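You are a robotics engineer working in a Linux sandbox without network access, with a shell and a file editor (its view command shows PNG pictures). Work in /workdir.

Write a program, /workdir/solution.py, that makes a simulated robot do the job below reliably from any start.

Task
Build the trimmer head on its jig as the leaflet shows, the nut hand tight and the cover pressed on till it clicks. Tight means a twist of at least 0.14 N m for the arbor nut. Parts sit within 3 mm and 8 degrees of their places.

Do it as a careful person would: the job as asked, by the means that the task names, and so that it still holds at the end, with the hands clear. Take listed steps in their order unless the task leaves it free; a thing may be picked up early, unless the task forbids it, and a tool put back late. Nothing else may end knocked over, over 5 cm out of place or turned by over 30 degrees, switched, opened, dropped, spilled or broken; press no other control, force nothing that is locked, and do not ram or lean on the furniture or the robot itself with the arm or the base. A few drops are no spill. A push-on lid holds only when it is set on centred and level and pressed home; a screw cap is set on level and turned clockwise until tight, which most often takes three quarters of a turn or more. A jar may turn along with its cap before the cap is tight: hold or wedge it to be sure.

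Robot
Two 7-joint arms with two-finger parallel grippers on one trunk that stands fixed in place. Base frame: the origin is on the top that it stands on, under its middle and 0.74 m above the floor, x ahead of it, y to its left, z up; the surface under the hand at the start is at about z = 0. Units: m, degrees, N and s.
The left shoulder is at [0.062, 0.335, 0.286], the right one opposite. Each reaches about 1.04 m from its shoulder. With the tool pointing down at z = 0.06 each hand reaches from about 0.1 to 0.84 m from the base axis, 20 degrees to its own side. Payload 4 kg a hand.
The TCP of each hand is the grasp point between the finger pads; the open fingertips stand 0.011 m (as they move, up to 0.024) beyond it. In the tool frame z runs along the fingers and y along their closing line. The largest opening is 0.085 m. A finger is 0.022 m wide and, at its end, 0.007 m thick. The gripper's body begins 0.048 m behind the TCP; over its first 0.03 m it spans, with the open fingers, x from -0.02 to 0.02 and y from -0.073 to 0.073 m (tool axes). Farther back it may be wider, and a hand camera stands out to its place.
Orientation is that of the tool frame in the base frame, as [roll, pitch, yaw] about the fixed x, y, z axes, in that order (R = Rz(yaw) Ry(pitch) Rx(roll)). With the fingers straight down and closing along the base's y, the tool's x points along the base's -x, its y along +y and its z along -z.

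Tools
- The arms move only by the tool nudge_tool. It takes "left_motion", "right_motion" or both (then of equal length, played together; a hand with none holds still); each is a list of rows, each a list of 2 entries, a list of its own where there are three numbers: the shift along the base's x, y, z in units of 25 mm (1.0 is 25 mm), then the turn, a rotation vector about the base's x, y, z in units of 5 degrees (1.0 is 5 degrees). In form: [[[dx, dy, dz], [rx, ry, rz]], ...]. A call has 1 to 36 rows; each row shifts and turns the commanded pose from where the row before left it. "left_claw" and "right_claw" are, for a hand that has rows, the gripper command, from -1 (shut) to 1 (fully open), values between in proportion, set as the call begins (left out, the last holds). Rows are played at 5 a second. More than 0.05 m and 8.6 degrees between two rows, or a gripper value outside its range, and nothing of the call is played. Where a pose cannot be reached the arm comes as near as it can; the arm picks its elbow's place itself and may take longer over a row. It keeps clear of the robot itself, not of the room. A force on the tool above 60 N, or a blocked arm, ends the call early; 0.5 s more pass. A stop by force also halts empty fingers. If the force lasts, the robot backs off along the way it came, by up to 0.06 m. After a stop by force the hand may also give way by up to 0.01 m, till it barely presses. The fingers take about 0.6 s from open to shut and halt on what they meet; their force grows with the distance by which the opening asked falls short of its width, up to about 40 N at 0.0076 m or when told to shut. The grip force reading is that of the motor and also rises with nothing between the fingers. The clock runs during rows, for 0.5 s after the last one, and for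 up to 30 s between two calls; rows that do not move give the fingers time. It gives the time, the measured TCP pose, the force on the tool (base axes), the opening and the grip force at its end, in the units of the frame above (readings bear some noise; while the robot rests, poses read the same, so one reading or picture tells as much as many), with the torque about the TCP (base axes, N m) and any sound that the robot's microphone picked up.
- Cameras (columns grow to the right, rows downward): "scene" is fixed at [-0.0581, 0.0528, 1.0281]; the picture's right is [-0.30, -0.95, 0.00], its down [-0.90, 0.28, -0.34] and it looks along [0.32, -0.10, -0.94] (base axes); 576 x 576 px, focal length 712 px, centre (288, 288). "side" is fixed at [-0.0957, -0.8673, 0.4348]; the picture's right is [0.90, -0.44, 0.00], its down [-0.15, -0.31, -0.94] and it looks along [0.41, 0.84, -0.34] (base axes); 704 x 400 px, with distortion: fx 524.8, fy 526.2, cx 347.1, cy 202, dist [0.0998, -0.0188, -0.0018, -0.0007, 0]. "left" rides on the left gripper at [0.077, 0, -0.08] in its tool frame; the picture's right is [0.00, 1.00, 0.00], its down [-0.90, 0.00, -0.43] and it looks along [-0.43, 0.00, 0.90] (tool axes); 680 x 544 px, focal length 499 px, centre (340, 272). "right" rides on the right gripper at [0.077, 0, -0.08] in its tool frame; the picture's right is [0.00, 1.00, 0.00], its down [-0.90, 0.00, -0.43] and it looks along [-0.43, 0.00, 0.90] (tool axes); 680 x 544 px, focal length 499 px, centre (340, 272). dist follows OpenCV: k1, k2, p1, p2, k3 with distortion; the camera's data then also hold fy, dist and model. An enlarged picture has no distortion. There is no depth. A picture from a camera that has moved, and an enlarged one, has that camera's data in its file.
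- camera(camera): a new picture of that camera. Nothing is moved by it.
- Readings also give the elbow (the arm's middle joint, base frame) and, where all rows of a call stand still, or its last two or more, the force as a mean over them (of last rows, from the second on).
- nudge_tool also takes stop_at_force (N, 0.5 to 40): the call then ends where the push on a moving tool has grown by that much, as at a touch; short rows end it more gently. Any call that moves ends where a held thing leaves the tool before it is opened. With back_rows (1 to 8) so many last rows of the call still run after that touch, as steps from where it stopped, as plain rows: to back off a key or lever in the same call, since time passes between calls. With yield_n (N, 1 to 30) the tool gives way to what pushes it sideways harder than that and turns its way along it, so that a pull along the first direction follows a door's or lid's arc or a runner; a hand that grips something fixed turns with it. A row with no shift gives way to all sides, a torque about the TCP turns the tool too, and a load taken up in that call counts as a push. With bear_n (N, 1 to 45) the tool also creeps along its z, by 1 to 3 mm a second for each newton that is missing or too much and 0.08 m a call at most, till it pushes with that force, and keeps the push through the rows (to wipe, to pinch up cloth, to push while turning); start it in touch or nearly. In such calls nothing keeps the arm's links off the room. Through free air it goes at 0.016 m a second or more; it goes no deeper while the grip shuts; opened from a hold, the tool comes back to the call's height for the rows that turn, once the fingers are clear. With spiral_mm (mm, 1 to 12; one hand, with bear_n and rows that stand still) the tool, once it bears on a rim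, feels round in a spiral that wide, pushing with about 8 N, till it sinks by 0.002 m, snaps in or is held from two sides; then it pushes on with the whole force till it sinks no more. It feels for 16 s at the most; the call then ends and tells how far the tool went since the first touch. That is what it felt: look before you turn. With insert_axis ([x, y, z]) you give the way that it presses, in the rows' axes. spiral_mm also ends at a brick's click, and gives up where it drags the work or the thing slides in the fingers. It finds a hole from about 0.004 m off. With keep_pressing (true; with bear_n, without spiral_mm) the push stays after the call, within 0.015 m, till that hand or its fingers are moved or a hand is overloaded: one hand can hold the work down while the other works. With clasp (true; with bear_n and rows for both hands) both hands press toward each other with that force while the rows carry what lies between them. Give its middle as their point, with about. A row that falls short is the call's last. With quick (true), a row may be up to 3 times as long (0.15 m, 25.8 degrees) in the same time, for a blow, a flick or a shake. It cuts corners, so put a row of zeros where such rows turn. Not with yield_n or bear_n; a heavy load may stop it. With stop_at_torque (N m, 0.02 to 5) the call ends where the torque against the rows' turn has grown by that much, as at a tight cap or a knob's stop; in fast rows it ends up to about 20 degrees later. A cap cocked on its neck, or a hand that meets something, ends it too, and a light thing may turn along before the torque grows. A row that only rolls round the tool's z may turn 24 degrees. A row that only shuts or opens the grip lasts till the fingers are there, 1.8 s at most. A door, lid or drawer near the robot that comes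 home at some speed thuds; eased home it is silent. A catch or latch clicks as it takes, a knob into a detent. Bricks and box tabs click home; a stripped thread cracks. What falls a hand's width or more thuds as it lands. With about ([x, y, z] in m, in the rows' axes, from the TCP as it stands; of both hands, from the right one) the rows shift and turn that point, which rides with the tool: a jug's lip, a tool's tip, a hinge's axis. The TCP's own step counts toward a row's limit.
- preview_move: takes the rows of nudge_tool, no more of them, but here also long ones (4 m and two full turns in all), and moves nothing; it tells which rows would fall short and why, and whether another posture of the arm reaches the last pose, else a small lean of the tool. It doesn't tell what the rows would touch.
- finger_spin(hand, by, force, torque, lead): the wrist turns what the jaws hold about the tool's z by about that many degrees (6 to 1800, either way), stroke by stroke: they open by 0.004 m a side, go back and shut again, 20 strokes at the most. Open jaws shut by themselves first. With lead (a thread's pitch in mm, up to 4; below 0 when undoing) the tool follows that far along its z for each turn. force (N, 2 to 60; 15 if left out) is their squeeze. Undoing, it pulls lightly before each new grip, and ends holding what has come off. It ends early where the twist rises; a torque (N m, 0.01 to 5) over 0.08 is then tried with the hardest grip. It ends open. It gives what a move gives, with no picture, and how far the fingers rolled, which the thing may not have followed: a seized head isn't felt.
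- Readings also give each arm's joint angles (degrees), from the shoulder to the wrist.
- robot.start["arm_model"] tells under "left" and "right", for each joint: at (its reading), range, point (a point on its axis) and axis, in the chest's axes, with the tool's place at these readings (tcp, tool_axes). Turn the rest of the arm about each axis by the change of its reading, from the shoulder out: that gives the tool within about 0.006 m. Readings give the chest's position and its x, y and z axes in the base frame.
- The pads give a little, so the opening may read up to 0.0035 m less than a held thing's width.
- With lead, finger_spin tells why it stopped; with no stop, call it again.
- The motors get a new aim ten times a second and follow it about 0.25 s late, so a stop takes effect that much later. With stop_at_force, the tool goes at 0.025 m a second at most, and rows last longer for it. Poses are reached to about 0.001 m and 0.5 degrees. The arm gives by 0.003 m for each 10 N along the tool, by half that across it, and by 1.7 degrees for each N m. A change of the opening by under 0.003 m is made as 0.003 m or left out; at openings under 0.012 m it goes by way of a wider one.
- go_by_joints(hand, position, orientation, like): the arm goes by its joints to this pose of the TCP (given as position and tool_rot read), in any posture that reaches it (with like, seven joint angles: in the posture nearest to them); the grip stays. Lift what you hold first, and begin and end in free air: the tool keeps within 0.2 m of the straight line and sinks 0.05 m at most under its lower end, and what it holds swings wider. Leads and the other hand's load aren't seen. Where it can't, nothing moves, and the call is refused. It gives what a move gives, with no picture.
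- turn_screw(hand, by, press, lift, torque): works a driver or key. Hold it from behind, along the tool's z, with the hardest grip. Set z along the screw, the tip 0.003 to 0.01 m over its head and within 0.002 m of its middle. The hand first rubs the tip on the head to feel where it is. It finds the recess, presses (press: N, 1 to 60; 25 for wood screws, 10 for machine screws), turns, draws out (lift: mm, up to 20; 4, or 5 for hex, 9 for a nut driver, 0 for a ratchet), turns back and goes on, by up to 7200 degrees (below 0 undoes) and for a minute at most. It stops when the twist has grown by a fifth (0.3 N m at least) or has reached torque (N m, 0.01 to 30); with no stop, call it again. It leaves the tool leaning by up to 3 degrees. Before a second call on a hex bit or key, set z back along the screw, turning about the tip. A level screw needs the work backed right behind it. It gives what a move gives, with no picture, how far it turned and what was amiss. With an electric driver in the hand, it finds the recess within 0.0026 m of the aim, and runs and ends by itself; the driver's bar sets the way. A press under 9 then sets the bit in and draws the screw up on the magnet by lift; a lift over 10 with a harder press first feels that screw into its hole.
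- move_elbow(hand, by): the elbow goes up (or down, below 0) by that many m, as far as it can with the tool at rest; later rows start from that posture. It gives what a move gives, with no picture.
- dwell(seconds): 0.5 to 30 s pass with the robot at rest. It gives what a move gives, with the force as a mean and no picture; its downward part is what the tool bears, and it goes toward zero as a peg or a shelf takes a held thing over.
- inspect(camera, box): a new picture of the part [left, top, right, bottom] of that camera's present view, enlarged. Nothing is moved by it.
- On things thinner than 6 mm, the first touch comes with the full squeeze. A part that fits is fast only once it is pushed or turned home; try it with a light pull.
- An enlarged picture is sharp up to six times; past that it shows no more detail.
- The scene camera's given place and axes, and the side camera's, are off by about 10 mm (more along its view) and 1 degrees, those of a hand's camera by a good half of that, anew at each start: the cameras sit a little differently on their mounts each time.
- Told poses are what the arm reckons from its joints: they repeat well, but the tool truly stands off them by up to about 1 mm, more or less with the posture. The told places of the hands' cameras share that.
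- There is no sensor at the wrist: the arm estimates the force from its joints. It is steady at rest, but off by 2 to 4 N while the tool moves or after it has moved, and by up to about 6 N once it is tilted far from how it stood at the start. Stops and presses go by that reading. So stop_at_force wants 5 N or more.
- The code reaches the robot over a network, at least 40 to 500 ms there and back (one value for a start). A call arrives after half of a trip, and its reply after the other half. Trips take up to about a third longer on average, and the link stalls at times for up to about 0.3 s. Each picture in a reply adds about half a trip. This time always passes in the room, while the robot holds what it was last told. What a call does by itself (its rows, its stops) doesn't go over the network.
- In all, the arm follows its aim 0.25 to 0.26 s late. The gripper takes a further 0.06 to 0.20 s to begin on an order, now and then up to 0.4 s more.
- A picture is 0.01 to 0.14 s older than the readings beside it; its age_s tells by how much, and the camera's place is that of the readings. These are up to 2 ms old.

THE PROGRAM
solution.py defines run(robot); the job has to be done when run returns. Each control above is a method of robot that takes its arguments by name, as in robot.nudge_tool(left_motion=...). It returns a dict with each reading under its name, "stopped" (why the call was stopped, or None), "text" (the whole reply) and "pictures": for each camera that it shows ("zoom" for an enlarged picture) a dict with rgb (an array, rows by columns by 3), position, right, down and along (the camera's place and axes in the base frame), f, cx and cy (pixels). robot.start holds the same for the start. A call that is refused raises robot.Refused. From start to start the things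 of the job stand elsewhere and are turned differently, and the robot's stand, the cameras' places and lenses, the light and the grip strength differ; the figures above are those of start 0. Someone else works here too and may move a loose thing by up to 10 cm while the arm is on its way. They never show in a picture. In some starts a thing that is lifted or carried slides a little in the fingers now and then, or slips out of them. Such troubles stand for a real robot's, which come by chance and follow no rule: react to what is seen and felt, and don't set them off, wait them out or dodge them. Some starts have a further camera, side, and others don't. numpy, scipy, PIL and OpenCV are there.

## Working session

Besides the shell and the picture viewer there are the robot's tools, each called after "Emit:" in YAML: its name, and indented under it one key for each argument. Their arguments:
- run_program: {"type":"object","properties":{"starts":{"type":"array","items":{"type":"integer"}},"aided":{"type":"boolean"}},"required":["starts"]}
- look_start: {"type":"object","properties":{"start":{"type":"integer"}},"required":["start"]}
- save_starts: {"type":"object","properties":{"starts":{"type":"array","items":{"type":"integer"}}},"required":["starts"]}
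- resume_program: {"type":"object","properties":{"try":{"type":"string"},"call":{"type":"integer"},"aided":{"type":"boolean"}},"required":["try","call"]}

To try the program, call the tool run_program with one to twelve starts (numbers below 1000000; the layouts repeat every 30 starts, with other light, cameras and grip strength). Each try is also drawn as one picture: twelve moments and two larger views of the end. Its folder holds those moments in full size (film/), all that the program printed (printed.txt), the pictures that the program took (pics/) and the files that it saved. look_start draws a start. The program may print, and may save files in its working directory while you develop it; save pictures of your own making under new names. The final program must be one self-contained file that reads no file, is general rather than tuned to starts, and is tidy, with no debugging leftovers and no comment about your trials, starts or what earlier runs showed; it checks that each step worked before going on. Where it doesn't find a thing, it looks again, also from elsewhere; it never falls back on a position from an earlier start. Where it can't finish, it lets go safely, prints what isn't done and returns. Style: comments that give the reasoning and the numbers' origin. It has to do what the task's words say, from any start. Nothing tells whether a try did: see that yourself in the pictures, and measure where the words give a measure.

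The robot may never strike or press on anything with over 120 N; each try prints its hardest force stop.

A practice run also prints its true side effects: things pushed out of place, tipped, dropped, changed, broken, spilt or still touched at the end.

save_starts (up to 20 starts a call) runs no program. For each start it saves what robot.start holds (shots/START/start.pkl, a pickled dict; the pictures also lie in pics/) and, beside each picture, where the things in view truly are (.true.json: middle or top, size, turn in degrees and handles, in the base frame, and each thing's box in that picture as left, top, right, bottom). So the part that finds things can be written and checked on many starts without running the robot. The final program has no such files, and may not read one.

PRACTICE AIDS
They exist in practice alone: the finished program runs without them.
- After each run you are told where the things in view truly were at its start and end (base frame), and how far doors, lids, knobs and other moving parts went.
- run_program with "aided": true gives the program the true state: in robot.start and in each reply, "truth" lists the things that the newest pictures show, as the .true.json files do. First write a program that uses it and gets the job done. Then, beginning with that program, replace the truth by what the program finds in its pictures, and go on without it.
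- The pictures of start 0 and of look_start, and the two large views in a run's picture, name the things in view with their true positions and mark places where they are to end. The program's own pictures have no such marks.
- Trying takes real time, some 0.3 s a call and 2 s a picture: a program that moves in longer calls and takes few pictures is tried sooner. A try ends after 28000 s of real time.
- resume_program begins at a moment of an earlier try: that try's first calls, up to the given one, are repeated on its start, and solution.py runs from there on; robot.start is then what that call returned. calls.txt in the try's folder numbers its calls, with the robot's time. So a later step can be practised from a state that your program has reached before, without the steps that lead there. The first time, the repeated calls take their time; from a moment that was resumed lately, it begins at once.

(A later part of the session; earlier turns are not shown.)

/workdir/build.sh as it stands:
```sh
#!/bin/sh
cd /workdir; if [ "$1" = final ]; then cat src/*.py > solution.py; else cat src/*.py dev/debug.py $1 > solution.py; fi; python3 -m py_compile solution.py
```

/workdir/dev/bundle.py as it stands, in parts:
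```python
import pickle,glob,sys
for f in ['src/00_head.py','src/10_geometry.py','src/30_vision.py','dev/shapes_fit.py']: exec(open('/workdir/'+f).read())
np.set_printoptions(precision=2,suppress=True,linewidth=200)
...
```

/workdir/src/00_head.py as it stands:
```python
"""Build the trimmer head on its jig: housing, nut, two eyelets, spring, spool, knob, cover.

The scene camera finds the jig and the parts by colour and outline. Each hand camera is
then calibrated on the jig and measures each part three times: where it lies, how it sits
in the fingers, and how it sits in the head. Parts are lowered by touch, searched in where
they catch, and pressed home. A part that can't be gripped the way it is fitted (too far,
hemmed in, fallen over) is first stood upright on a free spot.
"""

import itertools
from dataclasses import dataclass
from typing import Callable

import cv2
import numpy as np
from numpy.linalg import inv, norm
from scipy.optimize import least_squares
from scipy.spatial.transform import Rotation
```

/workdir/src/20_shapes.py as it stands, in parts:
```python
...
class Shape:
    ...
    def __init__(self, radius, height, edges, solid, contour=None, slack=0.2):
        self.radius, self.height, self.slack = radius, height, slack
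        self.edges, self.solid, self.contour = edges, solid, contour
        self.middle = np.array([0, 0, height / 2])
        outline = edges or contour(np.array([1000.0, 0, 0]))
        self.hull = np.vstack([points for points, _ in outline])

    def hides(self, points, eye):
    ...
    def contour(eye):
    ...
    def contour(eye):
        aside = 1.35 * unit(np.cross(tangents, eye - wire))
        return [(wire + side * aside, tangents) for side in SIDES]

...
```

```bash
cd /workdir && cat src/40_find.py src/50_arm.py src/60_plan.py
```

```text
# ---------------------------------------------------------------------------
# Finding: colour tells where to try a shape.
# ---------------------------------------------------------------------------

SEEN = 0.55     # least support of a thing that is there; on clutter a shape gets up to 0.45


def tints(view):
    """Log lightness, redness and yellowness, counted from those of the tan table top in the
    same picture, which cancels exposure and colour cast."""
    smooth = cv2.GaussianBlur(view.rgb, (0, 0), 0.8).astype(np.float32)
    r, g, b = np.log(smooth + 8).transpose(2, 0, 1)
    planes = np.array([(r + g + b) / 3, r - g, g - b])
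    table = (planes[0] > 3.9) & (abs(planes[1] - 0.14) < 0.12) & (abs(planes[2] - 0.31) < 0.11)
    usual = np.median(planes[:, table], axis=1) if table.mean() > 0.05 else (4.6, 0.14, 0.3)
    return planes - np.array(usual, np.float32)[:, None, None]


def sample(view, image, points):
    return cv2.remap(image.astype(np.float32), view.project(points).astype(np.float32), None,
                     cv2.INTER_LINEAR)


def blots(view, mask, radius, level):
    """Points on a level where the mask shows a round blot of this radius, the best first."""
    x, y = np.meshgrid(np.arange(-200, 1100, 2.0), np.arange(-800, 800, 2.0))   # the arms' reach
    grid = np.dstack([x, y, np.full_like(x, level)])
    size = int(0.75 * radius + 6)
    distance = 2 * np.hypot(*np.mgrid[-size:size + 1, -size:size + 1])
    disc, ring = distance <= radius, (distance > radius + 6) & (distance <= 2 * size)
    score = cv2.filter2D(sample(view, mask, grid), -1, disc / disc.sum() - ring / ring.sum())
    peaks = np.flatnonzero((score >= cv2.dilate(score, np.ones((size, size)))) & (score > 0.15))
    return grid.reshape(-1, 3)[peaks[np.argsort(-score.flat[peaks])[:150]]]


def resting(shape, axes, place, level=0.0):
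    """The pose with these axes in which the shape rests on a level, its middle over place."""
    x, y = np.asarray(place[:2]) - (axes @ shape.middle)[:2]
    return frame((x, y, level - np.min(shape.hull @ axes[2])), axes)


def stances(kind, place, level=0.0, fallen=False):
    """Poses of a part that stands, or has fallen over, at a place."""
    if fallen:
        return [resting(kind.shape, turn([0, 0, yaw]) @ turn(vector), place, level)
                for vector in kind.lying for yaw in range(0, 180, 10)]
    yaws = np.linspace(0, kind.period, 18, endpoint=False) if kind.period else [0]
    return [upright(*place[:2], level, yaw) for yaw in yaws]


def best_fit(view, shape, poses, span, spread, keep=3):
    """The best pose within span mm of any of these, and its support."""
    step = max(span / 12, 0.4)
    fits = [refine([view], shape, pose, spread, 2 * step)
            for pose in sweep(view, shape, poses, span, step, keep=keep)]
    return max(fits, key=lambda fit: fit[1], default=(poses[0], 0.0))


def on_table(kind):
    """How far a part at rest may be from a guess: it can only slide and turn."""
    return [3, 3, 0, 0, 0, 10 if kind.period else 0]


def find_jig(view):
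    for point in blots(view, blue(*tints(view)), 68, 10)[:3]:
        poses = [upright(*point[:2], 0, yaw) for yaw in range(0, 360, 6)]
        pose, support = best_fit(view, JIG, poses, 24, [5, 5, 0, 0, 0, 4], keep=8)
        if support > 0.45:      # at this distance the arbor's fine edges are lost
            return pose
    return None


def find_leaflet(view, jig):
    """The leaflet faces the jig's front from somewhere behind it. Its printed frames look
    like its edges, so the fit must also be filled with paper."""
    poses = [jig @ upright(240, 0, 0, yaw) for yaw in range(-24, 25, 3)]
    paper = white(*tints(view))
    board = [[on_leaflet(across, up) for across in range(-205, 206, 10)]
             for up in range(5, 300, 10)]
    fits = [refine([view], LEAFLET, pose, [9, 9, 0, 0, 0, 3], 6)
            for pose in sweep(view, LEAFLET, poses, 200, 4, keep=12)]
    return max(fits, key=lambda fit: fit[1] + 2 * sample(view, paper, apply(fit[0], board)).mean(),
               default=(None, 0))[0]


def identify(view, kind, point, level):
    """How a part of this kind would rest at a blot, and the support for that."""
    span = max(8, kind.shape.radius / 2)
    pose, support = best_fit(view, kind.shape, stances(kind, point, level), span, on_table(kind))
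    if kind.lying and support < 0.85:
        other, rival = best_fit(view, kind.shape, stances(kind, point, level, fallen=True),
                                span, on_table(kind))
        if rival - 0.05 > support:      # more poses were tried, so chance favours it
            return other, rival - 0.05
    return pose, support


class Bench:
    """What is known to stand where."""

    def __init__(self, shoulders):
        self.robot_bulk = [(TRUNK_BULK, frame())]
        self.robot_bulk += [(ARM_BASE_BULK, upright(*shoulder[:2])) for shoulder in shoulders]
        self.jig = self.leaflet = None
        self.loose, self.fitted = [], []
        self.table = []     # places where something stood, so that there is table between them

    def fixtures(self):
        things = self.robot_bulk + [(part.kind.bulk, part.pose) for part in self.fitted]
        if self.jig is not None:
            things.append((JIG_BULK, self.jig))
            things += [(BOLT_BULK, self.jig @ upright(54 * a, 54 * b)) for a in SIDES for b in SIDES]
        if self.leaflet is not None:
            things.append((LEAFLET_BULK, self.leaflet))
        return things

    def obstacles(self, but=None):
        return self.fixtures() + [(part.kind.bulk, part.pose)
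                                  for part in self.loose if part is not but]

    def still_to_fit(self, kind):
        return STEPS[len(self.fitted):].count(kind)

    def free_seats(self, kind):
        seats = [self.jig @ upright(0, y, z) for y, z in kind.seats]
        return [seat for seat in seats if not any(
            part.kind is kind and apart(part.pose, seat) < 10 for part in self.fitted)]

    def in_sight(self, view, points):
        """Which points no fixture hides; this also rules out the leaflet's pictures of parts."""
        rays = unit(view.pose[:3, 3] - points)
        on_rays = points[:, None] + np.arange(0, 500, 5)[:, None] * rays[:, None]
        return clearance(self.fixtures(), on_rays, 0) > 1

    def scan(self, view, kinds, closer=None, level=0.0):
        """Note the parts of these kinds that rest on a level in the view, and give them.
        closer(point, half) gives an enlarged view where the camera is far away."""
        planes, sightings = tints(view), []
        for kind in kinds:
            shape, wanted = kind.shape, self.still_to_fit(kind)
            points = blots(view, kind.colour(*planes), shape.radius, level + shape.height / 2)
            for point in points[self.in_sight(view, points + shape.middle)][:wanted + 3]:
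                near = closer(point, 1.5 * shape.radius + 10) if closer else view
                pose, support = identify(near, kind, point, level)
                sightings.append((support, Part(kind, pose)))
                wanted -= support > SEEN + 0.05
                if not wanted:
                    break
        found = []
        for support, part in sorted(sightings, key=lambda sighting: -sighting[0]):
            enough = sum(other.kind is part.kind for other in found) >= self.still_to_fit(part.kind)
            taken = any(norm(middle_of(other) - middle_of(part)) < other.kind.shape.radius
                        for other in found)
            # From afar a hint will do, since a hand camera looks again before any grip.
            if support > (SEEN - 0.12 if closer else SEEN) and not enough and not taken:
                found.append(part)
        self.note(found)
        return found

    def note(self, found):
        """New sightings replace the nearest earlier ones of their kind."""
        earlier = self.loose
        for part in found:
            same = [other for other in earlier if other.kind is part.kind]
            count = len(same) + sum(other.kind is part.kind for other in found)
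            if same:
                nearest = min(same, key=lambda other: apart(other.pose, part.pose))
                if count > self.still_to_fit(part.kind) or apart(nearest.pose, part.pose) < 25:
                    earlier.remove(nearest)
        self.loose = earlier + found


# ---------------------------------------------------------------------------
# One arm with its gripper and camera.
# ---------------------------------------------------------------------------

OPEN = 85.0
WRIST = 309.5                       # from the TCP back to the wrist joint (arm_model)
UPPER_ARM, FOREARM = 421.0, 314.0   # arm_model
DOWN = np.diag([1.0, -1.0, -1.0])


class Setback(Exception):
    """A step didn't work; the text says what was seen or felt."""


def tool_pose(point, heading, lean=0.0):
    """Fingers down, the camera on the side of heading; lean tips the fingers toward it."""
    return frame(point, turn([0, 0, heading]) @ turn([0, -lean, 0]) @ DOWN)


def backed(pose, by):
    return shifted(pose, -by * pose[:3, 2])


def swing_and_heading(pose):
    """A tool pose as a heading and then a swing (rotation vector) off the vertical."""
    swing = unit(np.cross([0, 0, -1.0], pose[:3, 2])) * (180 - tilt_of(pose))
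    return swing, bearing(turn(-swing) @ pose[:3, 0])


def enlarge(robot, camera, whole, point, half):
    """An enlarged picture of +-half mm around a point; whole is the camera's plain view."""
    size = np.array(whole.rgb.shape[1::-1])
    # Enlarging past six times adds no detail.
    extent = size * np.clip(2 * half * whole.pixels_per_mm(point) / size.min(), 1 / 6, 1)
    corner = np.clip(whole.project(point) - extent / 2, 0, size - extent)
    box = [int(round(value)) for value in (*corner, *(corner + extent))]
    return robot.inspect(camera=camera, box=box)["pictures"]["zoom"]


class Arm:
    def __init__(self, robot, name):
        self.robot, self.name = robot, name
        start = robot.start
        self.shoulder = 1000 * (np.array(start["chest position"])
                                + start["arm_model"][name]["point"][1])
        self.heard = ""                 # sounds since this was last emptied
        self.take(start)
        self.whole = View(start["pictures"][name])
        self.mount = inv(self.pose) @ self.whole.told
        self.correction = np.eye(4)     # from the camera as told to the real one

    def take(self, reply):
        def reading(key):
            return np.array(reply[f"{self.name}_{key}"], float)

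        self.reply = reply
        self.pose = frame(1000 * reading("position"),
                          Rotation.from_euler("xyz", reading("tool_rot"), True).as_matrix())
        self.opening = 1000 * reading("grip_width")
        self.force = reading("contact_force")
        self.heard += str(reply.get("heard") or "")

    def strain(self, pose):
        """How awkward a tool pose is: 0 if easy, 10 to 30 near a limit, inf if out of reach."""
        wrist = pose[:3, 3] - WRIST * pose[:3, 2]
        span, twist = norm(wrist - self.shoulder), abs(self.twist(pose))
        if not 252 < span < 724 or twist > 160:     # the elbow bends by 2 to 145 degrees
            return np.inf
        along = (wrist - self.shoulder) / span
        foot = (span ** 2 + UPPER_ARM ** 2 - FOREARM ** 2) / (2 * span)
        elbow = (self.shoulder + foot * along
                 + np.sqrt(UPPER_ARM ** 2 - foot ** 2) * unit([0, 0, 1] - along[2] * along))
        if unit(wrist - elbow) @ pose[:3, 2] < np.cos(np.radians(112)):     # the wrist: by 117
            return np.inf
        return beyond(span, 340, 670) / 4 + beyond(twist, 0, 100) / 6 + twist / 100

    def outward(self, pose):
        """The heading at which the last joint is near the middle of its range."""
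        return bearing(pose[:3, 3] - WRIST * pose[:3, 2] - self.shoulder)

    def twist(self, pose):
        return wrap(swing_and_heading(pose)[1] - self.outward(pose))

    def route(self, poses, step=45.0, angle=8.0):
        """The way from the tool through these poses, cut into rows. The hand turns the way
        round that keeps the last joint off its ends."""
        way = [self.pose]
        for goal in poses:
            start = way[-1]
            (swing0, heading0), (swing1, _) = swing_and_heading(start), swing_and_heading(goal)
            spin = (self.twist(goal) - self.twist(start)
                    + wrap(self.outward(goal) - self.outward(start)))
            shift = goal[:3, 3] - start[:3, 3]
            count = 1 + int(max(norm(shift) / step, (abs(spin) + norm(swing1 - swing0)) / angle))
            for share in np.arange(1, count + 1) / count:
                axes = (turn(swing0 + share * (swing1 - swing0))
                        @ turn([0, 0, heading0 + share * spin]) @ DOWN)
                way.append(frame(start[:3, 3] + share * shift, axes))
        return way

    def rows(self, way):
        return {f"{self.name}_motion": [[((b[:3, 3] - a[:3, 3]) / 25).tolist(),
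                                         (turn_between(a, b) / 5).tolist()]
                                        for a, b in zip(way, way[1:])]}

    def can_follow(self, poses):
        step = 60.0
        while len(way := self.route(poses, step, step / 3)) > 37:
            step *= 1.3
        try:
            return "fall short" not in self.robot.preview_move(**self.rows(way))["text"]
        except self.robot.Refused:
            return False

    def play(self, way, **options):
        """Play a way, 36 rows a call. True if it was neither stopped nor out of reach."""
        for first in range(0, len(way) - 1, 36):
            leg = way[first:first + 37]
            self.take(self.robot.nudge_tool(**self.rows(leg), **options))
            if self.reply["stopped"] or "out of reach" in self.reply["text"]:
                return False
        return True

    def move(self, *poses, step=45.0, **options):
        if not self.play(self.route(poses, step), **options):
            raise Setback(f"the {self.name} arm didn't get there: "
                          f"{self.reply['stopped'] or 'out of reach'}")

    def settle(self, pose, within):
        """Aims are taken in whole millimetres, so go again where the first comes out badly."""
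        for _ in range(3):
            if (np.abs(pose[:3, 3] - self.pose[:3, 3]).max() > within
                    or norm(turn_between(pose, self.pose)) > 0.7):
                self.move(pose, step=10)

    def feel(self, pose, force, step):
        """Go toward a pose in short rows; True if something stopped the tool on the way."""
        return not self.play(self.route([pose], step), stop_at_force=force)

    def stay(self, rows, **options):
        return self.play([self.pose] * (rows + 1), **options)

    def claw(self, opening):
        return {f"{self.name}_claw": float(np.clip(2 * opening / OPEN - 1, -1, 1))}

    def set_jaws(self, opening):
        self.stay(4, **self.claw(opening))      # up to 0.6 s to begin and 0.6 s to travel

    def picture(self, point=None, half=None):
        """The hand camera's view, or an enlargement of +-half mm around a point."""
        if point is None:
            picture = self.robot.camera(camera=self.name)["pictures"][self.name]
        else:
            self.whole.pose = self.pose @ self.mount @ self.correction
            picture = enlarge(self.robot, self.name, self.whole, point, half)
        view = View(picture, self.correction)
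        view.screens = [(fingers_shape(self.opening), view.told @ inv(self.mount))]
        return view


# ---------------------------------------------------------------------------
# Planning grasps and ways.
# ---------------------------------------------------------------------------

STAND_OFF = 90.0    # from this far back along the fingers the camera sees a part's neighbours
MOST_LEAN = 52.0    # beyond this the palm comes near the table
TABLE = ([lambda x, y, z: z], frame())


@dataclass
class Grasp:
    cost: float
    arm: Arm
    part: Part
    grip: Grip
    opening: float
    hold: np.ndarray    # the part's pose in the tool's frame
    fits: bool          # it can be fitted as it is held
    stands: bool        # it can be stood on the table as it is held

    def tool_for(self, pose):
        return pose @ inv(self.hold)


def best_bite(part, grip, heading, lean, others):
    """How deep, how far off their middle and how wide open the pads best take a part from
    one direction: (cost, the tool's pose in the part's frame, opening, fits, stands)."""
    axes = tool_pose((0, 0, 0), heading, lean)[:3, :3]
    height = grip.high - grip.low
    depth, shift = (a.ravel() for a in np.meshgrid(height / 2 - np.arange(0, height, 1.0),
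                                                   [0, -3, 3, -6, 6, -9, 9] if lean else [0]))
    origins = ([0, 0, grip.low + height / 2] + grip.offset * axes[:, 1]
               + np.outer(depth - finger_tip(grip.width), axes[:, 2]) + np.outer(shift, axes[:, 0]))
    face = np.array([aside * toward(heading) + [0, 0, up]
                     for aside in np.linspace(-grip.breadth, grip.breadth, 5)
                     for up in np.linspace(-0.48 * height, 0.48 * height, 20)]) @ axes
    covered = height * np.mean((abs(face[:, 0] - shift[:, None]) < 10.5)
                               & (face[:, 2] < depth[:, None]), axis=1)
    origins, shift, covered = (a[covered >= grip.least] for a in (origins, shift, covered))
    fits, bites = grip.fits and lean == 0, []
    for gap in (8, 4) if len(origins) else ():
        centres, radii = hand_balls(grip.width + 2 * gap, grip.width)
        local = origins[:, None] + centres @ axes.T
        world = apply(part.pose, local)
        room = clearance(others, world, radii)
        free = (room > 1.4) & (clearance([TABLE, (part.kind.bulk, part.pose)], world, radii) > 0.9)
        stands = (clearance([TABLE], local, radii) > 0.5) & (abs(lean) < MOST_LEAN)
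        cost = (2 * beyond(covered, min(height, 12), 99) + abs(shift) / 2 + (8 - gap)
                + 4 * beyond(room, 7, np.inf) + (0 if fits else np.where(stands, 100, 300)))
        if free.any():
            i = np.where(free, cost, np.inf).argmin()
            bites.append((cost[i], frame(origins[i], axes), grip.width + 2 * gap, fits, stands[i]))
    return min(bites, key=lambda bite: bite[0], default=None)


def grasps(bench, arms, part):
    """All ways to take a part that are in reach and touch nothing else, the best first."""
    kind, others, found = part.kind, bench.obstacles(but=part), []
    end_for_end = frame(2 * kind.shape.middle, turn([0, 180, 0]))
    ends = [np.eye(4), end_for_end] if kind.lying and tilt_of(part.pose) > 40 else [np.eye(4)]
    for end, grip, lean in itertools.product(ends, kind.grips, range(-90, 91, 15)):
        seen_as = Part(kind, part.pose @ end)
        for heading in grip.headings:
            direction = seen_as.pose @ tool_pose((0, 0, 0), heading, lean)
            tilt, slope = 180 - tilt_of(direction), abs(direction[2, 1])
            bite = tilt < MOST_LEAN and slope < 0.5 and best_bite(seen_as, grip, heading, lean, others)
            if not bite:
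                continue
            cost, tool, opening, fits, stands = bite
            for arm in arms:
                strain = max(arm.strain(backed(seen_as.pose @ tool, by)) for by in (0, STAND_OFF))
                if np.isfinite(strain):
                    found.append(Grasp(cost + strain + tilt / 3 + 40 * slope, arm, seen_as, grip,
                                       opening, inv(tool), fits, stands))
    return found


def load_balls(grasp):
    """The hand's balls together with the outline of the part that it holds."""
    centres, radii = hand_balls(grasp.grip.width, grasp.grip.width)
    hull = apply(grasp.hold, grasp.part.kind.shape.hull[::3])
    return np.vstack([centres, hull]), np.append(radii, np.zeros(len(hull)))


def room_along(things, poses, balls):
    return clearance(things, np.array([apply(pose, balls[0]) for pose in poses]), balls[1])


def at_height(pose, z):
    return raised(pose, max(0.0, z - pose[2, 3]))


def clear_ways(bench, arm, goal, balls, low_first=False):
    """Ways to a pose on which the balls pass everything by 12 mm, the lowest first: the less
    a part is lifted, the less harm is done if it slips."""
    things, start = bench.obstacles() + [TABLE], arm.pose
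    margin = min(12, *(room_along(things, [start, goal], balls) - 1))
    ways = []
    if low_first:
        back = unit((start[:3, 3] - goal[:3, 3]) * [1, 1, 0])
        for short in range(50, int(min(apart(start, goal), 220)), 25):
            beside = shifted(goal, short * back)
            ways.append([raised(beside, start[2, 3] - goal[2, 3]), beside, goal])
    else:
        ways.append([goal])
    top = max(start[2, 3], goal[2, 3])
    for z in (top, top + 40, max(top, 220), max(top, 330)):
        ways.append([at_height(start, z), at_height(goal, z), goal])
    for z in (max(top, 160), max(top, 330)):    # by way of the open room before the trunk
        via = tool_pose((380, 0, z), arm.outward(upright(380, 0)))
        ways.append([at_height(start, z), via, at_height(goal, z), goal])
        ways.append([via, goal])
    for way in ways:
        poses = arm.route(way, step=15)
        if room_along(things, poses, balls).min() >= margin:
            yield way


def parking_spots(bench, grasp):
    """Poses on open table in which the held part can be set down, the best first."""
    kind, arm = grasp.part.kind, grasp.arm
    held = arm.pose @ grasp.hold
    table = cv2.convexHull(np.array(bench.table, np.float32))
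    (x0, y0), (x1, y1) = table.min(0)[0], table.max(0)[0]
    things, balls, spots = bench.obstacles(), hand_balls(grasp.opening, grasp.grip.width), []
    axes = np.eye(3) if grasp.stands else level_axes(kind, held)
    for x, y in itertools.product(np.arange(x0, x1, 30.0), np.arange(y0, y1, 30.0)):
        room = clearance(things, np.array([[x, y, 10], [x, y, 60]]), kind.shape.radius)
        strain = arm.strain(tool_pose((x, y, 40), arm.outward(upright(x, y))))
        if room < 15 or strain > 20 or cv2.pointPolygonTest(table, (x, y), True) < 0:
            continue
        for yaw in range(0, 360, 30):
            pose = resting(kind.shape, turn([0, 0, yaw]) @ axes, (x, y))
            tool = grasp.tool_for(pose)
            cost = (strain + beyond(room, 50, np.inf) + apart(pose, held) / 20
                    + max(arm.strain(tool), arm.strain(backed(tool, STAND_OFF)))
                    + norm(turn_between(arm.pose, tool)) / 15)
            if np.isfinite(cost):
                spots.append((cost, pose))
    for _, pose in sorted(spots, key=lambda spot: spot[0]):
        tool = grasp.tool_for(pose)
        if room_along(things, [backed(tool, by) for by in (0, 30, 60)], balls).min() > 12:
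            yield pose


def level_axes(kind, pose):
    """The nearest axes in which a part lies flat on a table."""
    if tilt_of(pose) < 45 or not kind.lying:
        return np.eye(3)
    side = bearing(pose[2])
    if kind.period < 360:       # a face must be at the bottom
        faces = [bearing(turn(vector)[2]) + n * kind.period for vector in kind.lying for n in range(6)]
        side = min(faces, key=lambda face: abs(wrap(face - side)))
    return turn(90 * toward(side - 90))
```

```bash
cd /workdir && cat src/70_job.py dev/debug.py
```

```text
# ---------------------------------------------------------------------------
# The job.
# ---------------------------------------------------------------------------

TOUCH = 6.0         # N; the force reading is off by up to 4 N while the arm moves
THREAD = 7.3        # the nut drops over the stud to this far above its seat
PITCH = 1.25        # M10 fine thread
TIGHT = 0.25        # N m; the 0.14 asked for, and 0.1 for the error of the arm's estimate


class Job:
    def __init__(self, robot):
        self.robot = robot
        self.arms = [Arm(robot, "left"), Arm(robot, "right")]
        self.bench = Bench([arm.shoulder for arm in self.arms])
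        self.scene_correction = np.eye(4)
        self.arm = None         # the one that is at work; the other is parked
        self.held = None        # the Grasp of what it holds

    # Moving about

    def park(self, arm, out_of_view=False):
        """Ahead of its own shoulder and above the leaflet; or drawn in, if the scene camera
        hangs over that place and is to be used."""
        pose = tool_pose(arm.shoulder * [1, 1, 0] + [440, 0, 440], 0)
        if out_of_view and apart(pose, View(self.robot.start["pictures"]["scene"]).pose) < 400:
            pose = tool_pose(arm.shoulder * [1, 1, 0] + [240, 0, 220], 0)
        if norm(arm.pose[:3, 3] - pose[:3, 3]) < 10:
            return
        if self.bench.leaflet is None:
            arm.move(at_height(arm.pose, 340), at_height(pose, 340), pose)
        elif not self.travel(arm, pose):
            raise Setback(f"the {arm.name} arm has no clear way back")

    def switch_to(self, arm):
        for other in self.arms:
            if other is not arm:
                self.park(other)
        self.arm = arm

    def travel(self, arm, goal, then=(), low_first=False, **options):
        """Go to a pose by a clear way, provided that the arm can follow on through then."""
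        balls = load_balls(self.held) if self.held else hand_balls(arm.opening, 0)
        for way in itertools.islice(clear_ways(self.bench, arm, goal, balls, low_first), 8):
            if arm.can_follow([*way, *then]):
                arm.move(*way, step=25 if self.held else 45, **options)
                return True
        return False

    # Looking

    def scene_view(self):
        for arm in sorted(self.arms, key=lambda arm: arm is not self.arm):
            self.park(arm, out_of_view=True)
        return View(self.robot.camera(camera="scene")["pictures"]["scene"], self.scene_correction)

    def overhead_views(self, height):
        """Hand camera views of the table, place by place."""
        for arm in self.arms:
            side = np.sign(arm.shoulder[1])
            for x, y in ((400, 0), (400, 220), (650, 220), (650, 0), (180, -150)):
                self.switch_to(arm)
                pose = tool_pose((x, side * y, height), 0)
                if self.travel(arm, tool_pose(pose[:3, 3], arm.outward(pose), 15)):
                    yield arm.picture()

    def survey(self, kinds):
        view = self.scene_view()

        def closer(point, half):
            return View(enlarge(self.robot, "scene", view, point, half), self.scene_correction)
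        self.bench.scan(view, kinds, closer)

    def kinds_left(self):
        return list(dict.fromkeys(STEPS[len(self.bench.fitted):]))

    def get_bearings(self):
        """Find jig, leaflet and parts, and bring all cameras into line on the jig."""
        bench, scene = self.bench, self.scene_view()
        for view in itertools.chain([scene], self.overhead_views(360)):     # over the leaflet
            bench.jig = find_jig(view)
            if bench.jig is not None:
                break
        else:
            raise Setback("the jig is nowhere to be seen")
        bench.leaflet = find_leaflet(scene, bench.jig)
        first_seen = bench.jig
        for arm in self.arms:
            self.calibrate(arm)
        if view is scene:
            error = frame(bench.jig[:3, 3] - first_seen[:3, 3])
            self.scene_correction = inv(scene.told) @ error @ scene.told
            bench.leaflet = error @ bench.leaflet
        self.survey(self.kinds_left())
        bench.table += [part.pose[:2, 3] for part in bench.loose]
        bench.table += list(apply(bench.leaflet, LEAFLET_CORNERS[:2])[:, :2])

    def calibrate(self, arm):
        """See the jig from all sides, and solve for its pose together with the camera's true
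        place on the hand, which is told some 5 mm and 0.6 degrees off."""
        self.switch_to(arm)
        jig, sightings = self.bench.jig, []
        middle = jig[:3, 3] + [0, 0, 20]
        for heading, lean, distance in ((-120, 0, 120), (-40, 15, 110), (40, -15, 170),
                                        (120, 0, 120), (80, 10, 140), (0, 0, 160)):
            pose = backed(tool_pose(middle, arm.outward(jig) + heading, lean), distance)
            if len(sightings) < 4 and self.travel(arm, pose):
                view = arm.picture(middle, 100)
                guesses = [varied(jig, np.array([0, 0, z, 0, 0, yaw]))
                           for z in (-6, 0, 6) for yaw in range(-6, 7, 2)]
                seen, support = best_fit(view, JIG, guesses, 40, [4, 4, 6, 1, 1, 3])
                if support > SEEN:
                    sightings.append((view, seen))
        if len(sightings) < 3:
            raise Setback(f"the {arm.name} camera doesn't make out the jig")

        marks = [*rectangle(-65, 65, 65, 10), (0, 0, 67)]
        spread = np.array([6, 6, 6, 1, 1, 1, 30, 30, 10])

        def unpack(x):
            return varied(np.eye(4), x[:6]), jig @ upright(x[6], x[7], 0, x[8])

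        def misses(x):
            correction, pose = unpack(x)
            return np.append([apply(view.told @ correction @ inv(view.pose) @ seen, marks)
                              - apply(pose, marks) for view, seen in sightings], 0.3 * x / spread)

        def arrange(x):
            correction, pose = unpack(rough + x)
            return [(view, view.told @ correction, JIG, pose) for view, _ in sightings]

        rough = least_squares(misses, np.zeros(9)).x
        arm.correction, self.bench.jig = unpack(rough + adjust(arrange, spread, 1.0))

    def close_up(self, kind, pose, margin):
        return self.arm.picture(apply(pose, kind.shape.middle), 1.2 * kind.shape.radius + margin)

    def search(self, kind):
        """The known loose parts of a kind; if there are none, look for them."""
        def known():
            return [part for part in self.bench.loose if part.kind is kind]

        if not known():
            self.survey([kind])
        if not known():
            for view in self.overhead_views(200):
                self.bench.scan(view, self.kinds_left())
                if known():
                    break
            else:
                raise Setback(f"the {kind.name} is nowhere to be seen")
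        return known()

    # Taking

    def stand_off(self, parts):
        """Bring a hand in line with the best grasp of one of the parts, STAND_OFF short of it."""
        options = [(grasp, part) for part in parts for grasp in grasps(self.bench, self.arms, part)]

        def effort(option):
            grasp = option[0]
            pose = backed(grasp.tool_for(grasp.part.pose), STAND_OFF)
            return grasp.cost + min(6, apart(pose, grasp.arm.pose) / 20
                                    + norm(turn_between(pose, grasp.arm.pose)) / 20)

        for _ in range(min(len(options), 25)):
            grasp, part = options.pop(int(np.argmin([effort(option) for option in options])))
            tool, arm = grasp.tool_for(grasp.part.pose), grasp.arm
            way_in = [backed(tool, by) for by in np.arange(0, STAND_OFF + 1, 6)]
            balls = hand_balls(grasp.opening, grasp.grip.width)
            if room_along(self.bench.obstacles(but=part), way_in, balls).min() > 1.4:
                self.switch_to(arm)
                if self.travel(arm, way_in[-1], then=[tool], **arm.claw(grasp.opening)):
                    return grasp, part
            for other, _ in options:    # what is much like it will hardly do better
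                if other.arm is arm and norm(turn_between(other.tool_for(other.part.pose), tool)) < 35:
                    other.cost += 15
        raise Setback(f"no hand can get at the {parts[0].kind.name}")

    def approach(self, kind):
        """Stand off a part of this kind until a look from there finds it where the grasp was
        planned for, as someone may have moved it or its neighbours."""
        for _ in range(8):
            grasp, part = self.stand_off(self.search(kind))
            found = self.bench.scan(self.arm.picture(), self.kinds_left())
            if part in self.bench.loose:    # not seen again
                self.bench.loose.remove(part)
            for seen in found:
                if seen.kind is kind and self.still_good(grasp, part, seen):
                    return grasp, seen
        raise Setback(f"the {kind.name} is never where it was last seen")

    def still_good(self, grasp, part, seen):
        """Carry a grasp over to a new sighting of its part, if that has hardly moved."""
        kind = part.kind
        shift = middle_of(seen) - middle_of(part)
        if tilt_of(part.pose) < 1 and tilt_of(seen.pose) < 1:
            spin = [0, 0, wrap(yaw_of(seen.pose) - yaw_of(part.pose), kind.period or 1e-3)]
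        else:
            spin = turn_between(part.pose, seen.pose)
        pose = varied(grasp.part.pose, np.append(shift, spin), kind.shape.middle)
        hold = grasp.hold
        if kind is SPRING and tilt_of(pose) < 1:    # round to the fingers, if not to the eye
            hold, spin = hold @ upright(0, 0, 0, spin[2]), [0, 0, 0]
        way_in = [backed(pose @ inv(hold), by) for by in np.arange(0, STAND_OFF, 6)]
        room = room_along(self.bench.obstacles(but=seen), way_in,
                          hand_balls(grasp.opening, grasp.grip.width)).min()
        if norm(shift) > 12 or norm(spin) > 12 or room < min(5, 0.5 + norm(shift)):
            return False
        grasp.part.pose, grasp.hold = pose, hold
        return True

    def take(self, kind):
        grasp, part = self.approach(kind)
        arm, shape, pose = grasp.arm, kind.shape, grasp.part.pose
        # A last look with the fingertips 6 mm short of the part.
        short = finger_tip(grasp.grip.width) - apply(grasp.hold, shape.hull)[:, 2].min() + 6
        arm.move(backed(grasp.tool_for(pose), np.clip(short, 10, STAND_OFF)))
        pose, support = best_fit(self.close_up(kind, pose, 8), shape, [pose], 3, on_table(kind))
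        if support < SEEN:
            raise Setback(f"the {kind.name} is no longer under the hand")
        arm.settle(backed(grasp.tool_for(pose), np.clip(short, 10, STAND_OFF)), 1.0)
        if arm.feel(grasp.tool_for(pose), TOUCH + 3, 5):
            raise Setback(f"the hand met something on its way down to the {kind.name}")
        arm.settle(grasp.tool_for(pose), 0.8)
        arm.set_jaws(0)
        if abs(arm.opening - grasp.grip.width) > 3.5:
            raise Setback(f"the fingers shut to {arm.opening:.0f} mm, which isn't the {kind.name}")
        self.bench.loose.remove(part)
        grasp.hold = inv(arm.pose) @ pose
        self.held = grasp
        arm.move(backed(arm.pose, 10), raised(backed(arm.pose, 30), 25), step=10)

    def look_at_load(self):
        """Measure how the part sits in the fingers; it may have slid or swung between the pads."""
        grasp, arm = self.held, self.arm
        kind, shape = grasp.part.kind, grasp.part.kind.shape
        if abs(arm.opening - grasp.grip.width) > 3.5:
            raise Setback(f"the {kind.name} has left the fingers")
        view = self.close_up(kind, arm.pose @ grasp.hold, 14)
        tool = view.told @ inv(arm.mount)
        spread = [1, 1, 1, 2, 2, 2 if kind.period else 0]
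        pose, support = refine([view], shape, tool @ grasp.hold, spread, 1.5)
        if support < 0.75:
            swung = [varied(tool @ grasp.hold, np.append(slid * tool[:3, 2], angle * tool[:3, 1]),
                            shape.middle) for angle in range(-30, 31, 5) for slid in (0, 5, 10)]
            for guess in sweep(view, shape, swung, 7, 0.5, axes=tool[:3, :2].T, keep=5):
                other, rival = refine([view], shape, guess, 2 * np.array(spread), 1.5)
                if rival > support + 0.03:
                    pose, support = other, rival
        if support < SEEN - 0.1:
            raise Setback(f"the {kind.name} can't be made out between the fingers")
        grasp.hold = inv(tool) @ pose
        return view

    def let_go(self):
        """Open, and back off in one long row, which also takes up any push that was on."""
        arm, grasp = self.arm, self.held
        self.held = None
        arm.set_jaws(grasp.grip.width + 10)
        arm.move(backed(arm.pose, 44))

    def set_aside(self):
        """Set the held part down on open table, upright if the grasp allows it."""
        grasp, arm = self.held, self.arm
        self.look_at_load()
        for pose in itertools.islice(parking_spots(self.bench, grasp), 0, 60, 4):
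            tool = grasp.tool_for(pose)
            if self.travel(arm, raised(tool, 45), then=[tool, backed(tool, 45)]):
                break
        else:
            raise Setback(f"there is no free spot for the {grasp.part.kind.name}")
        self.look_at_load()
        arm.move(raised(grasp.tool_for(pose), 6), step=15)
        arm.feel(raised(grasp.tool_for(pose), -1), TOUCH, 2)
        self.let_go()
        self.bench.loose.append(Part(grasp.part.kind, pose))

    # Fitting

    def line_up(self, seat):
        """Measure the held part and what it goes onto from one spot, so that the arm's own
        errors cancel. Gives the seat as the arm reckons it there."""
        bench, kind = self.bench, self.held.part.kind
        views = [self.look_at_load(), self.arm.picture()]
        base = next((part for part in bench.fitted if part.kind.name == kind.base), None)
        shape, guess = (base.kind.shape, base.pose) if base else (JIG, bench.jig)
        for view in views:
            view.screens.append((kind.shape, self.arm.pose @ self.held.hold))
            view.screens += [(part.kind.shape, part.pose) for part in bench.fitted
                             if part is not base]
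        seen, support = refine(views, shape, guess, [1, 1, 0, 0, 0, kind.keyed], 1.5)
        if support < SEEN - 0.1:
            seen = guess
        yaw = wrap(yaw_of(seen) - yaw_of(bench.jig), 180) if kind.keyed else 0
        return upright(*seen[:2, 3], 0, yaw_of(bench.jig) + yaw) @ inv(bench.jig) @ seat

    def fit(self):
        grasp, arm = self.held, self.arm
        kind = grasp.part.kind
        self.look_at_load()
        seats = [seat @ upright(0, 0, 0, yaw) for seat in self.bench.free_seats(kind)
                 for yaw in range(0, 360, 180 if kind.keyed else 15)]
        seats.sort(key=lambda seat: arm.strain(grasp.tool_for(seat)) + apart(seat, arm.pose) / 50
                   + norm(turn_between(arm.pose, grasp.tool_for(seat))) / 20)
        for nominal in seats[:8]:
            goal = grasp.tool_for(nominal)
            if self.travel(arm, raised(goal, kind.entry + 14), then=[goal], low_first=True):
                break
        else:
            raise Setback(f"there is no clear way to the jig with the {kind.name}")
        for _ in range(3):
            seat = self.line_up(nominal)
            arm.settle(raised(grasp.tool_for(seat), kind.entry + 3), 0.55)
            if self.screw_on(seat) if kind is NUT else self.push_home(seat):
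                break
            arm.move(raised(arm.pose, 30))
            arm.move(raised(grasp.tool_for(seat), kind.entry + 14))
        else:
            raise Setback(f"the {kind.name} doesn't go home")
        self.let_go()
        self.check_seated(kind, seat)

    def gap_to(self, seat):
        return (self.arm.pose @ self.held.hold)[2, 3] - seat[2, 3]

    def lower(self, seat, free_to):
        """Lower the part till it is free_to above its seat, feeling round for the way in if it
        stands on an edge sooner. True if it got there."""
        arm, kind = self.arm, self.held.part.kind
        arm.feel(raised(self.held.tool_for(seat), -1), TOUCH, 2)
        if self.gap_to(seat) > free_to + 1.5:
            arm.stay(3, bear_n=10, spiral_mm=3, insert_axis=[0, 0, -1])
        if abs(arm.opening - self.held.grip.width) > 3.5:
            raise Setback(f"the {kind.name} has left the fingers")
        return self.gap_to(seat) < free_to + 2

    def push_home(self, seat):
        """Push no harder than it takes: the cover till it clicks, the rest down to the seat."""
        arm, kind = self.arm, self.held.part.kind
        arm.heard = ""
        if not self.lower(seat, kind.snug):
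            return False
        for force in (12, 25, 35, 45):
            arm.stay(7, bear_n=force)
            if kind is COVER:
                if "snap" in arm.heard or "click" in arm.heard:
                    return True
            elif force >= kind.press and self.gap_to(seat) < 1.5:
                return True
        return False

    def screw_on(self, seat):
        arm = self.arm
        if not self.lower(seat, THREAD):
            return False
        for _ in range(3):
            arm.take(self.robot.finger_spin(hand=arm.name, by=1800, lead=PITCH, torque=TIGHT))
            if "torque" in (arm.reply["stopped"] or ""):
                return True
        raise Setback("the nut turns but doesn't get tight")

    def check_seated(self, kind, seat):
        bench = self.bench
        view = self.close_up(kind, seat, 10)
        view.screens += [(part.kind.shape, part.pose) for part in bench.fitted]
        guesses = [seat] if kind.keyed else stances(kind, seat[:2, 3], seat[2, 3])
        pose, support = best_fit(view, kind.shape, guesses, 3, [1, 1, 1, 2, 2, 5 * bool(kind.period)])
        off = norm(pose[:3, 3] - seat[:3, 3])
        if support < SEEN or off > 2.5 or tilt_of(pose) > 5:
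            raise Setback(f"the {kind.name} isn't seen in its seat")
        bench.fitted.append(Part(kind, upright(*pose[:2, 3], seat[2, 3], yaw_of(pose))))

    def add(self, kind):
        for _ in range(4):
            self.take(kind)
            if self.held.fits:
                self.fit()
                return
            self.set_aside()
        raise Setback(f"the {kind.name} can't be gripped the way it goes in")

    def recover(self):
        arm = self.arm
        if self.held and abs(arm.opening - self.held.grip.width) < 3.5:
            self.set_aside()
        else:
            self.held = None
            arm.set_jaws(arm.opening + 8)
            arm.move(backed(arm.pose, 44))

    def build(self):
        self.get_bearings()
        for kind in STEPS:
            for _ in range(4):
                try:
                    self.add(kind)
                    break
                except Setback as setback:
                    print(f"Trying again: {setback}.")
                    self.recover()
            else:
                raise Setback(f"the {kind.name} couldn't be fitted")


def run(robot):
    job = Job(robot)
    try:
        job.build()
    except Setback as setback:
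        left = ", ".join(kind.name for kind in STEPS[len(job.bench.fitted):])
        print(f"Stopped, as {setback}. Not fitted: {left}.")
    else:
        job.park(job.arm)
        print("The trimmer head is built.")


# ---- development only ----
import time as _time, traceback as _tb
np.set_printoptions(precision=1, suppress=True, linewidth=200)
_N = [0]; _JOB = [None]
def _log(*a):
    with open('log.txt', 'a') as f: print(' '.join(' '.join(str(x) for x in a).split()), file=f)
def _P6(p): return np.r_[p[:3, 3], Rotation.from_matrix(p[:3, :3]).as_euler('ZYX', True)[::-1]] if tilt_of(p) < 80 or tilt_of(p) > 100 else np.r_[p[:3,3], p[:3,2], p[2,:2]]
def _name(sh): return next((k.name for k in STEPS if k.shape is sh), 'jig')
def _draw(v, items, name):
    im = (255 * (v.rgb[:, :, ::-1] / 255.) ** .7).astype(np.uint8).copy()
    for sh, pose in items:
        P, _, Q, d = v.match(sh, pose, 3); px = v.project(apply(pose, P))
        for p, dd in zip(px, d): cv2.circle(im, tuple(int(round(a * 16)) for a in p), 18, (0, 255, 0) if dd < 2 else (0, 0, 255), -1, cv2.LINE_AA, 4)
    _N[0] += 1; cv2.imwrite(f'd{_N[0]:03d}_{name}.jpg', im); return f'#{_N[0]}'
def _caller(n=3): return _tb.extract_stack()[-n].name
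_best_fit = best_fit
def best_fit(view, shape, poses, *a, **k):
    p, s = _best_fit(view, shape, poses, *a, **k); c = _caller()
    if c not in ('identify', 'find_jig', 'calibrate'): _log('  fit', c, _name(shape), _P6(p), f'{s:.2f}', _draw(view, [(shape, p)], c + '_' + _name(shape)))
    elif c == 'calibrate' and s < .65: _log('  fit', c, f'{s:.2f}', _draw(view, [(shape, p)], c))
    return p, s
_identify = identify; _ID = []
def identify(view, kind, point, level):
    p, s = _identify(view, kind, point, level); _ID.append(f'{kind.name[:3]}{"F" * (tilt_of(p) > 40)}({p[0,3]:.0f},{p[1,3]:.0f}){s:.2f}') if s > .4 else 0; return p, s
_scan = Bench.scan
def scan(self, view, kinds, *a, **k):
    _ID.clear(); t = _time.process_time(); f = _scan(self, view, kinds, *a, **k)
    _log('  scan', *_ID, '->', [p.kind.name[:3] for p in f], f'{_time.process_time() - t:.1f}s', _draw(view, [(p.kind.shape, p.pose) for p in f], 'scan')); return f
Bench.scan = scan
_take = Arm.take
def take(self, reply):
    _take(self, reply)
    st = [f.name for f in _tb.extract_stack() if f.name not in ('take', 'play', 'wrapped')][-2:]
    extra = {k[:22]: str(v)[:150] for k, v in reply.items() if not k.startswith(('left', 'right', 'chest', 'stopped in', 'arm_model')) and k not in ('text', 'pictures', 'truth', 'time_s') and v}
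    if 'changed by as much' in extra.get('stopped', ''): extra['stopped'] = 'touch'
    if 'out of reach' in reply['text']: extra['reach'] = [l[:200] for l in reply['text'].split('\n') if 'out of reach' in l]
    _log('.', self.name[0], reply['time_s'], '/'.join(st), self.pose[:3, 3], 'h%.0f t%.0f' % (swing_and_heading(self.pose)[1], 180 - tilt_of(self.pose)), 'F', self.force.round(), f'w{self.opening:.1f}', extra or '')
Arm.take = take
_cf = Arm.can_follow
def can_follow(self, poses):
    pm = self.robot.preview_move; out = []
    class R:
        Refused = self.robot.Refused
        def preview_move(s, **k): r = pm(**k); out.append(r['text']); return r
    rb, self.robot = self.robot, R()
    try: ok = _cf(self, poses)
    finally: self.robot = rb
    if not ok: _log('  no way', self.name[0], len(poses), poses[-1][:3, 3].round(), 'h%.0f t%.0f' % (swing_and_heading(poses[-1])[1], 180 - tilt_of(poses[-1])), (out or ['refused'])[0][:230])
    return ok
Arm.can_follow = can_follow
def _after(name, f):
    g = getattr(Job, name)
    def wrapped(self, *a, **k):
        try: r = g(self, *a, **k)
        except Setback as e: _log('SETBACK', name, e); raise
        f(self, r, *a); return r
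    setattr(Job, name, wrapped)
_after('calibrate', lambda j, r, arm: _log('cal', arm.name, _P6(arm.correction), _P6(j.bench.jig)))
_after('stand_off', lambda j, r, parts: _log('grasp', r[0].part.kind.name, r[0].arm.name, f'cost {r[0].cost:.0f} open {r[0].opening:.0f}', 'fits' * bool(r[0].fits), 'stands' * bool(r[0].stands), r[0].hold[:3, 3]))
_after('look_at_load', lambda j, v: _log('  load', _P6(frame(axes=DOWN) @ j.held.hold), '%.2f' % v.support(j.held.part.kind.shape, v.told @ inv(j.arm.mount) @ j.held.hold), _draw(v, [(j.held.part.kind.shape, v.told @ inv(j.arm.mount) @ j.held.hold)], 'load')))
_after('line_up', lambda j, r, seat: _log('  seat', _P6(inv(seat) @ r)))
_after('lower', lambda j, r, seat, f: _log('  lowered', r, f'gap {j.gap_to(seat):.1f}', (j.arm.pose @ j.held.hold)[:2, 3] - seat[:2, 3]))
_after('add', lambda j, r, kind: _log('FITTED', kind.name))
```

```bash
cd /workdir && python3 - <<'E'
import re
p='src/20_shapes.py'; s=open(p).read()
s=s.replace('''        outline = edges or contour(np.array([1000.0, 0, 0]))
        self.hull = np.vstack([points for points, _ in outline])
''','''
    @cached_property
    def hull(self):
        outline = self.edges or self.contour(np.array([1000.0, 0, 0]))
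        return np.vstack([points for points, _ in outline])
''')
open(p,'w').write(s)
p='src/00_head.py'; s=open(p).read()
s=s.replace("from typing import","from functools import cached_property\nfrom typing import")
open(p,'w').write(s)
E
./build.sh
```

```text
(no output)
```

Emit:
run_program:
  starts: [26]

```text
start 26: the program crashed; ended at 52 s after 33 calls; force stops 0; side effects: none; picture: runs/020_start26/film.png
truly, at the start (base frame, m): head housing middle [0.405, 0.192, 0.018], turned -28.0 degrees; line eyelet middle [0.38, 0.058, 0.008], turned 47.0 degrees; line eyelet middle [0.211, -0.222, 0.008], turned 74.0 degrees; head spring middle [0.158, 0.094, 0.012], turned 90.0 degrees; wound spool middle [0.323, -0.089, 0.018], turned 12.0 degrees; bump knob middle [0.27, 0.149, 0.014], turned 5.0 degrees; arbor nut middle [0.288, 0.24, 0.008], turned -133.0 degrees; head cover middle [0.519, -0.173, 0.01], turned 100.0 degrees; leaflet middle [0.597, 0.127, 0.133], turned -91.0 degrees
truly, at the end (base frame, m): head housing middle [0.405, 0.192, 0.018], turned -28.0 degrees; line eyelet middle [0.38, 0.058, 0.008], turned 47.0 degrees; line eyelet middle [0.211, -0.222, 0.008], turned 74.0 degrees; head spring middle [0.158, 0.094, 0.012], turned 90.0 degrees; wound spool middle [0.323, -0.089, 0.018], turned 12.0 degrees; bump knob middle [0.27, 0.149, 0.014], turned 5.0 degrees; arbor nut middle [0.288, 0.24, 0.008], turned -133.0 degrees; head cover middle [0.519, -0.173, 0.01], turned 100.0 degrees; leaflet middle [0.597, 0.127, 0.133], turned -91.0 degrees
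Traceback (most recent call last):
  File "solution.py", line 1550, in run
    job.build()
    ~~~~~~~~~^^
  File "solution.py", line 1534, in build
    self.get_bearings()
    ~~~~~~~~~~~~~~~~~^^
  File "solution.py", line 1235, in get_bearings
    self.survey(self.kinds_left())
    ~~~~~~~~~~~^^^^^^^^^^^^^^^^^^^
  File "solution.py", line 1213, in survey
    self.bench.scan(view, kinds, closer)
    ~~~~~~~~~~~~~~~^^^^^^^^^^^^^^^^^^^^^
  File "solution.py", line 1585, in scan
    _ID.clear(); t = _time.process_time(); f = _scan(self, view, kinds, *a, **k)
                                               ~~~~~^^^^^^^^^^^^^^^^^^^^^^^^^^^^
  File "solution.py", line 797, in scan
    pose, support = identify(near, kind, point, level)
                    ~~~~~~~~^^^^^^^^^^^^^^^^^^^^^^^^^^
  File "solution.py", line 1582, in identify
    p, s = _identify(view, kind, point, level); _ID.append(f'{kind.name[:3]}{"F" * (tilt_of(p) > 40)}({p[0,3]:.0f},{p[1,3]:.0f}){s:.2f}') if s > .4 else 0; return p, s
                                                                             ~~~~^~~~~~~~~~~~~~~~~~~
TypeError: can't multiply sequence by non-int of type 'numpy.bool'
```

```bash
cd /workdir && sed -i 's/"F" \* (tilt_of(p) > 40)/"F" * bool(tilt_of(p) > 40)/' dev/debug.py && ./build.sh && cat runs/020_start26/log.txt
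```

```text
. l 0.0 __init__/__init__ [416.9 193.9 353.3] h-180 t0 F [0. 0. 0.] w85.2
. r 0.0 __init__/__init__ [ 444. -119.4 308.6] h-180 t0 F [0. 0. 0.] w85.2
. l 5.6 park/move [500.3 336.6 440.3] h-0 t0 F [-0. -0. 0.] w85.2
. r 11.2 park/move [ 501.3 -335.4 438.5] h-0 t0 F [ 1. -1. -1.] w85.2
. l 17.8 travel/move [294.7 63.7 140.2] h-169 t0 F [2. 0. 1.] w85.2
. l 21.3 travel/move [295.4 92.3 125.7] h-89 t15 F [-1. -1. 0.] w85.2
. l 25.0 travel/move [339. 54.7 184.5] h-9 t15 F [-0. -1. -1.] w85.2
. l 28.5 travel/move [295.5 63.2 139.9] h71 t0 F [ 0. -0. -0.] w85.2
cal left [ 1.5 -4.9 -6.1 -0.3 -0.4 0.1] [305.2 50.3 -0. 0. 0. 0.2]
. l 31.9 travel/move [499.2 336.9 441.5] h-0 t0 F [-0. -0. -0.] w85.2
. r 35.0 travel/move [306. 50.1 139.5] h-62 t0 F [ 1. -1. -1.] w85.2
. r 38.5 travel/move [277.8 41.2 127. ] h18 t15 F [ 2. -1. -1.] w85.2
. r 42.3 travel/move [300.1 94.6 184.1] h97 t15 F [-0. 0. -1.] w85.2
. r 45.8 travel/move [304.9 49.9 139.9] h178 t0 F [-0. -0. -1.] w85.2
cal right [ 2. 0.1 2. -0.1 -0. 1. ] [304.9 50. -0. 0. 0. -0.2]
. r 51.6 travel/move [ 500.6 -334.2 438.7] h-0 t0 F [ 0. -0. -0.] w85.2
```

Emit:
run_program:
  starts: [26]

```text
start 26: the program ran to its end; ended at 98 s after 74 calls; force stops 0; side effects: none; picture: runs/021_start26/film.png
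truly, at the start (base frame, m): head housing middle [0.405, 0.192, 0.018], turned -28.0 degrees; line eyelet middle [0.38, 0.058, 0.008], turned 47.0 degrees; line eyelet middle [0.211, -0.222, 0.008], turned 74.0 degrees; head spring middle [0.158, 0.094, 0.012], turned 90.0 degrees; wound spool middle [0.323, -0.089, 0.018], turned 12.0 degrees; bump knob middle [0.27, 0.149, 0.014], turned 5.0 degrees; arbor nut middle [0.288, 0.24, 0.008], turned -133.0 degrees; head cover middle [0.519, -0.173, 0.01], turned 100.0 degrees; leaflet middle [0.597, 0.127, 0.133], turned -91.0 degrees
truly, at the end (base frame, m): head housing middle [0.305, 0.05, 0.063], turned -90.0 degrees; line eyelet middle [0.38, 0.058, 0.008], turned 47.0 degrees; line eyelet middle [0.211, -0.222, 0.008], turned 74.0 degrees; head spring middle [0.158, 0.094, 0.012], turned 90.0 degrees; wound spool middle [0.323, -0.089, 0.018], turned 12.0 degrees; bump knob middle [0.27, 0.149, 0.014], turned 5.0 degrees; arbor nut middle [0.288, 0.24, 0.008], turned -133.0 degrees; head cover middle [0.519, -0.173, 0.01], turned 100.0 degrees; leaflet middle [0.597, 0.127, 0.133], turned -91.0 degrees
Trying again: no hand can get at the nut.
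Trying again: no hand can get at the nut.
Trying again: no hand can get at the nut.
Trying again: no hand can get at the nut.
Stopped, as the nut couldn't be fitted. Not fitted: nut, eyelet, eyelet, spring, spool, knob, cover.
```

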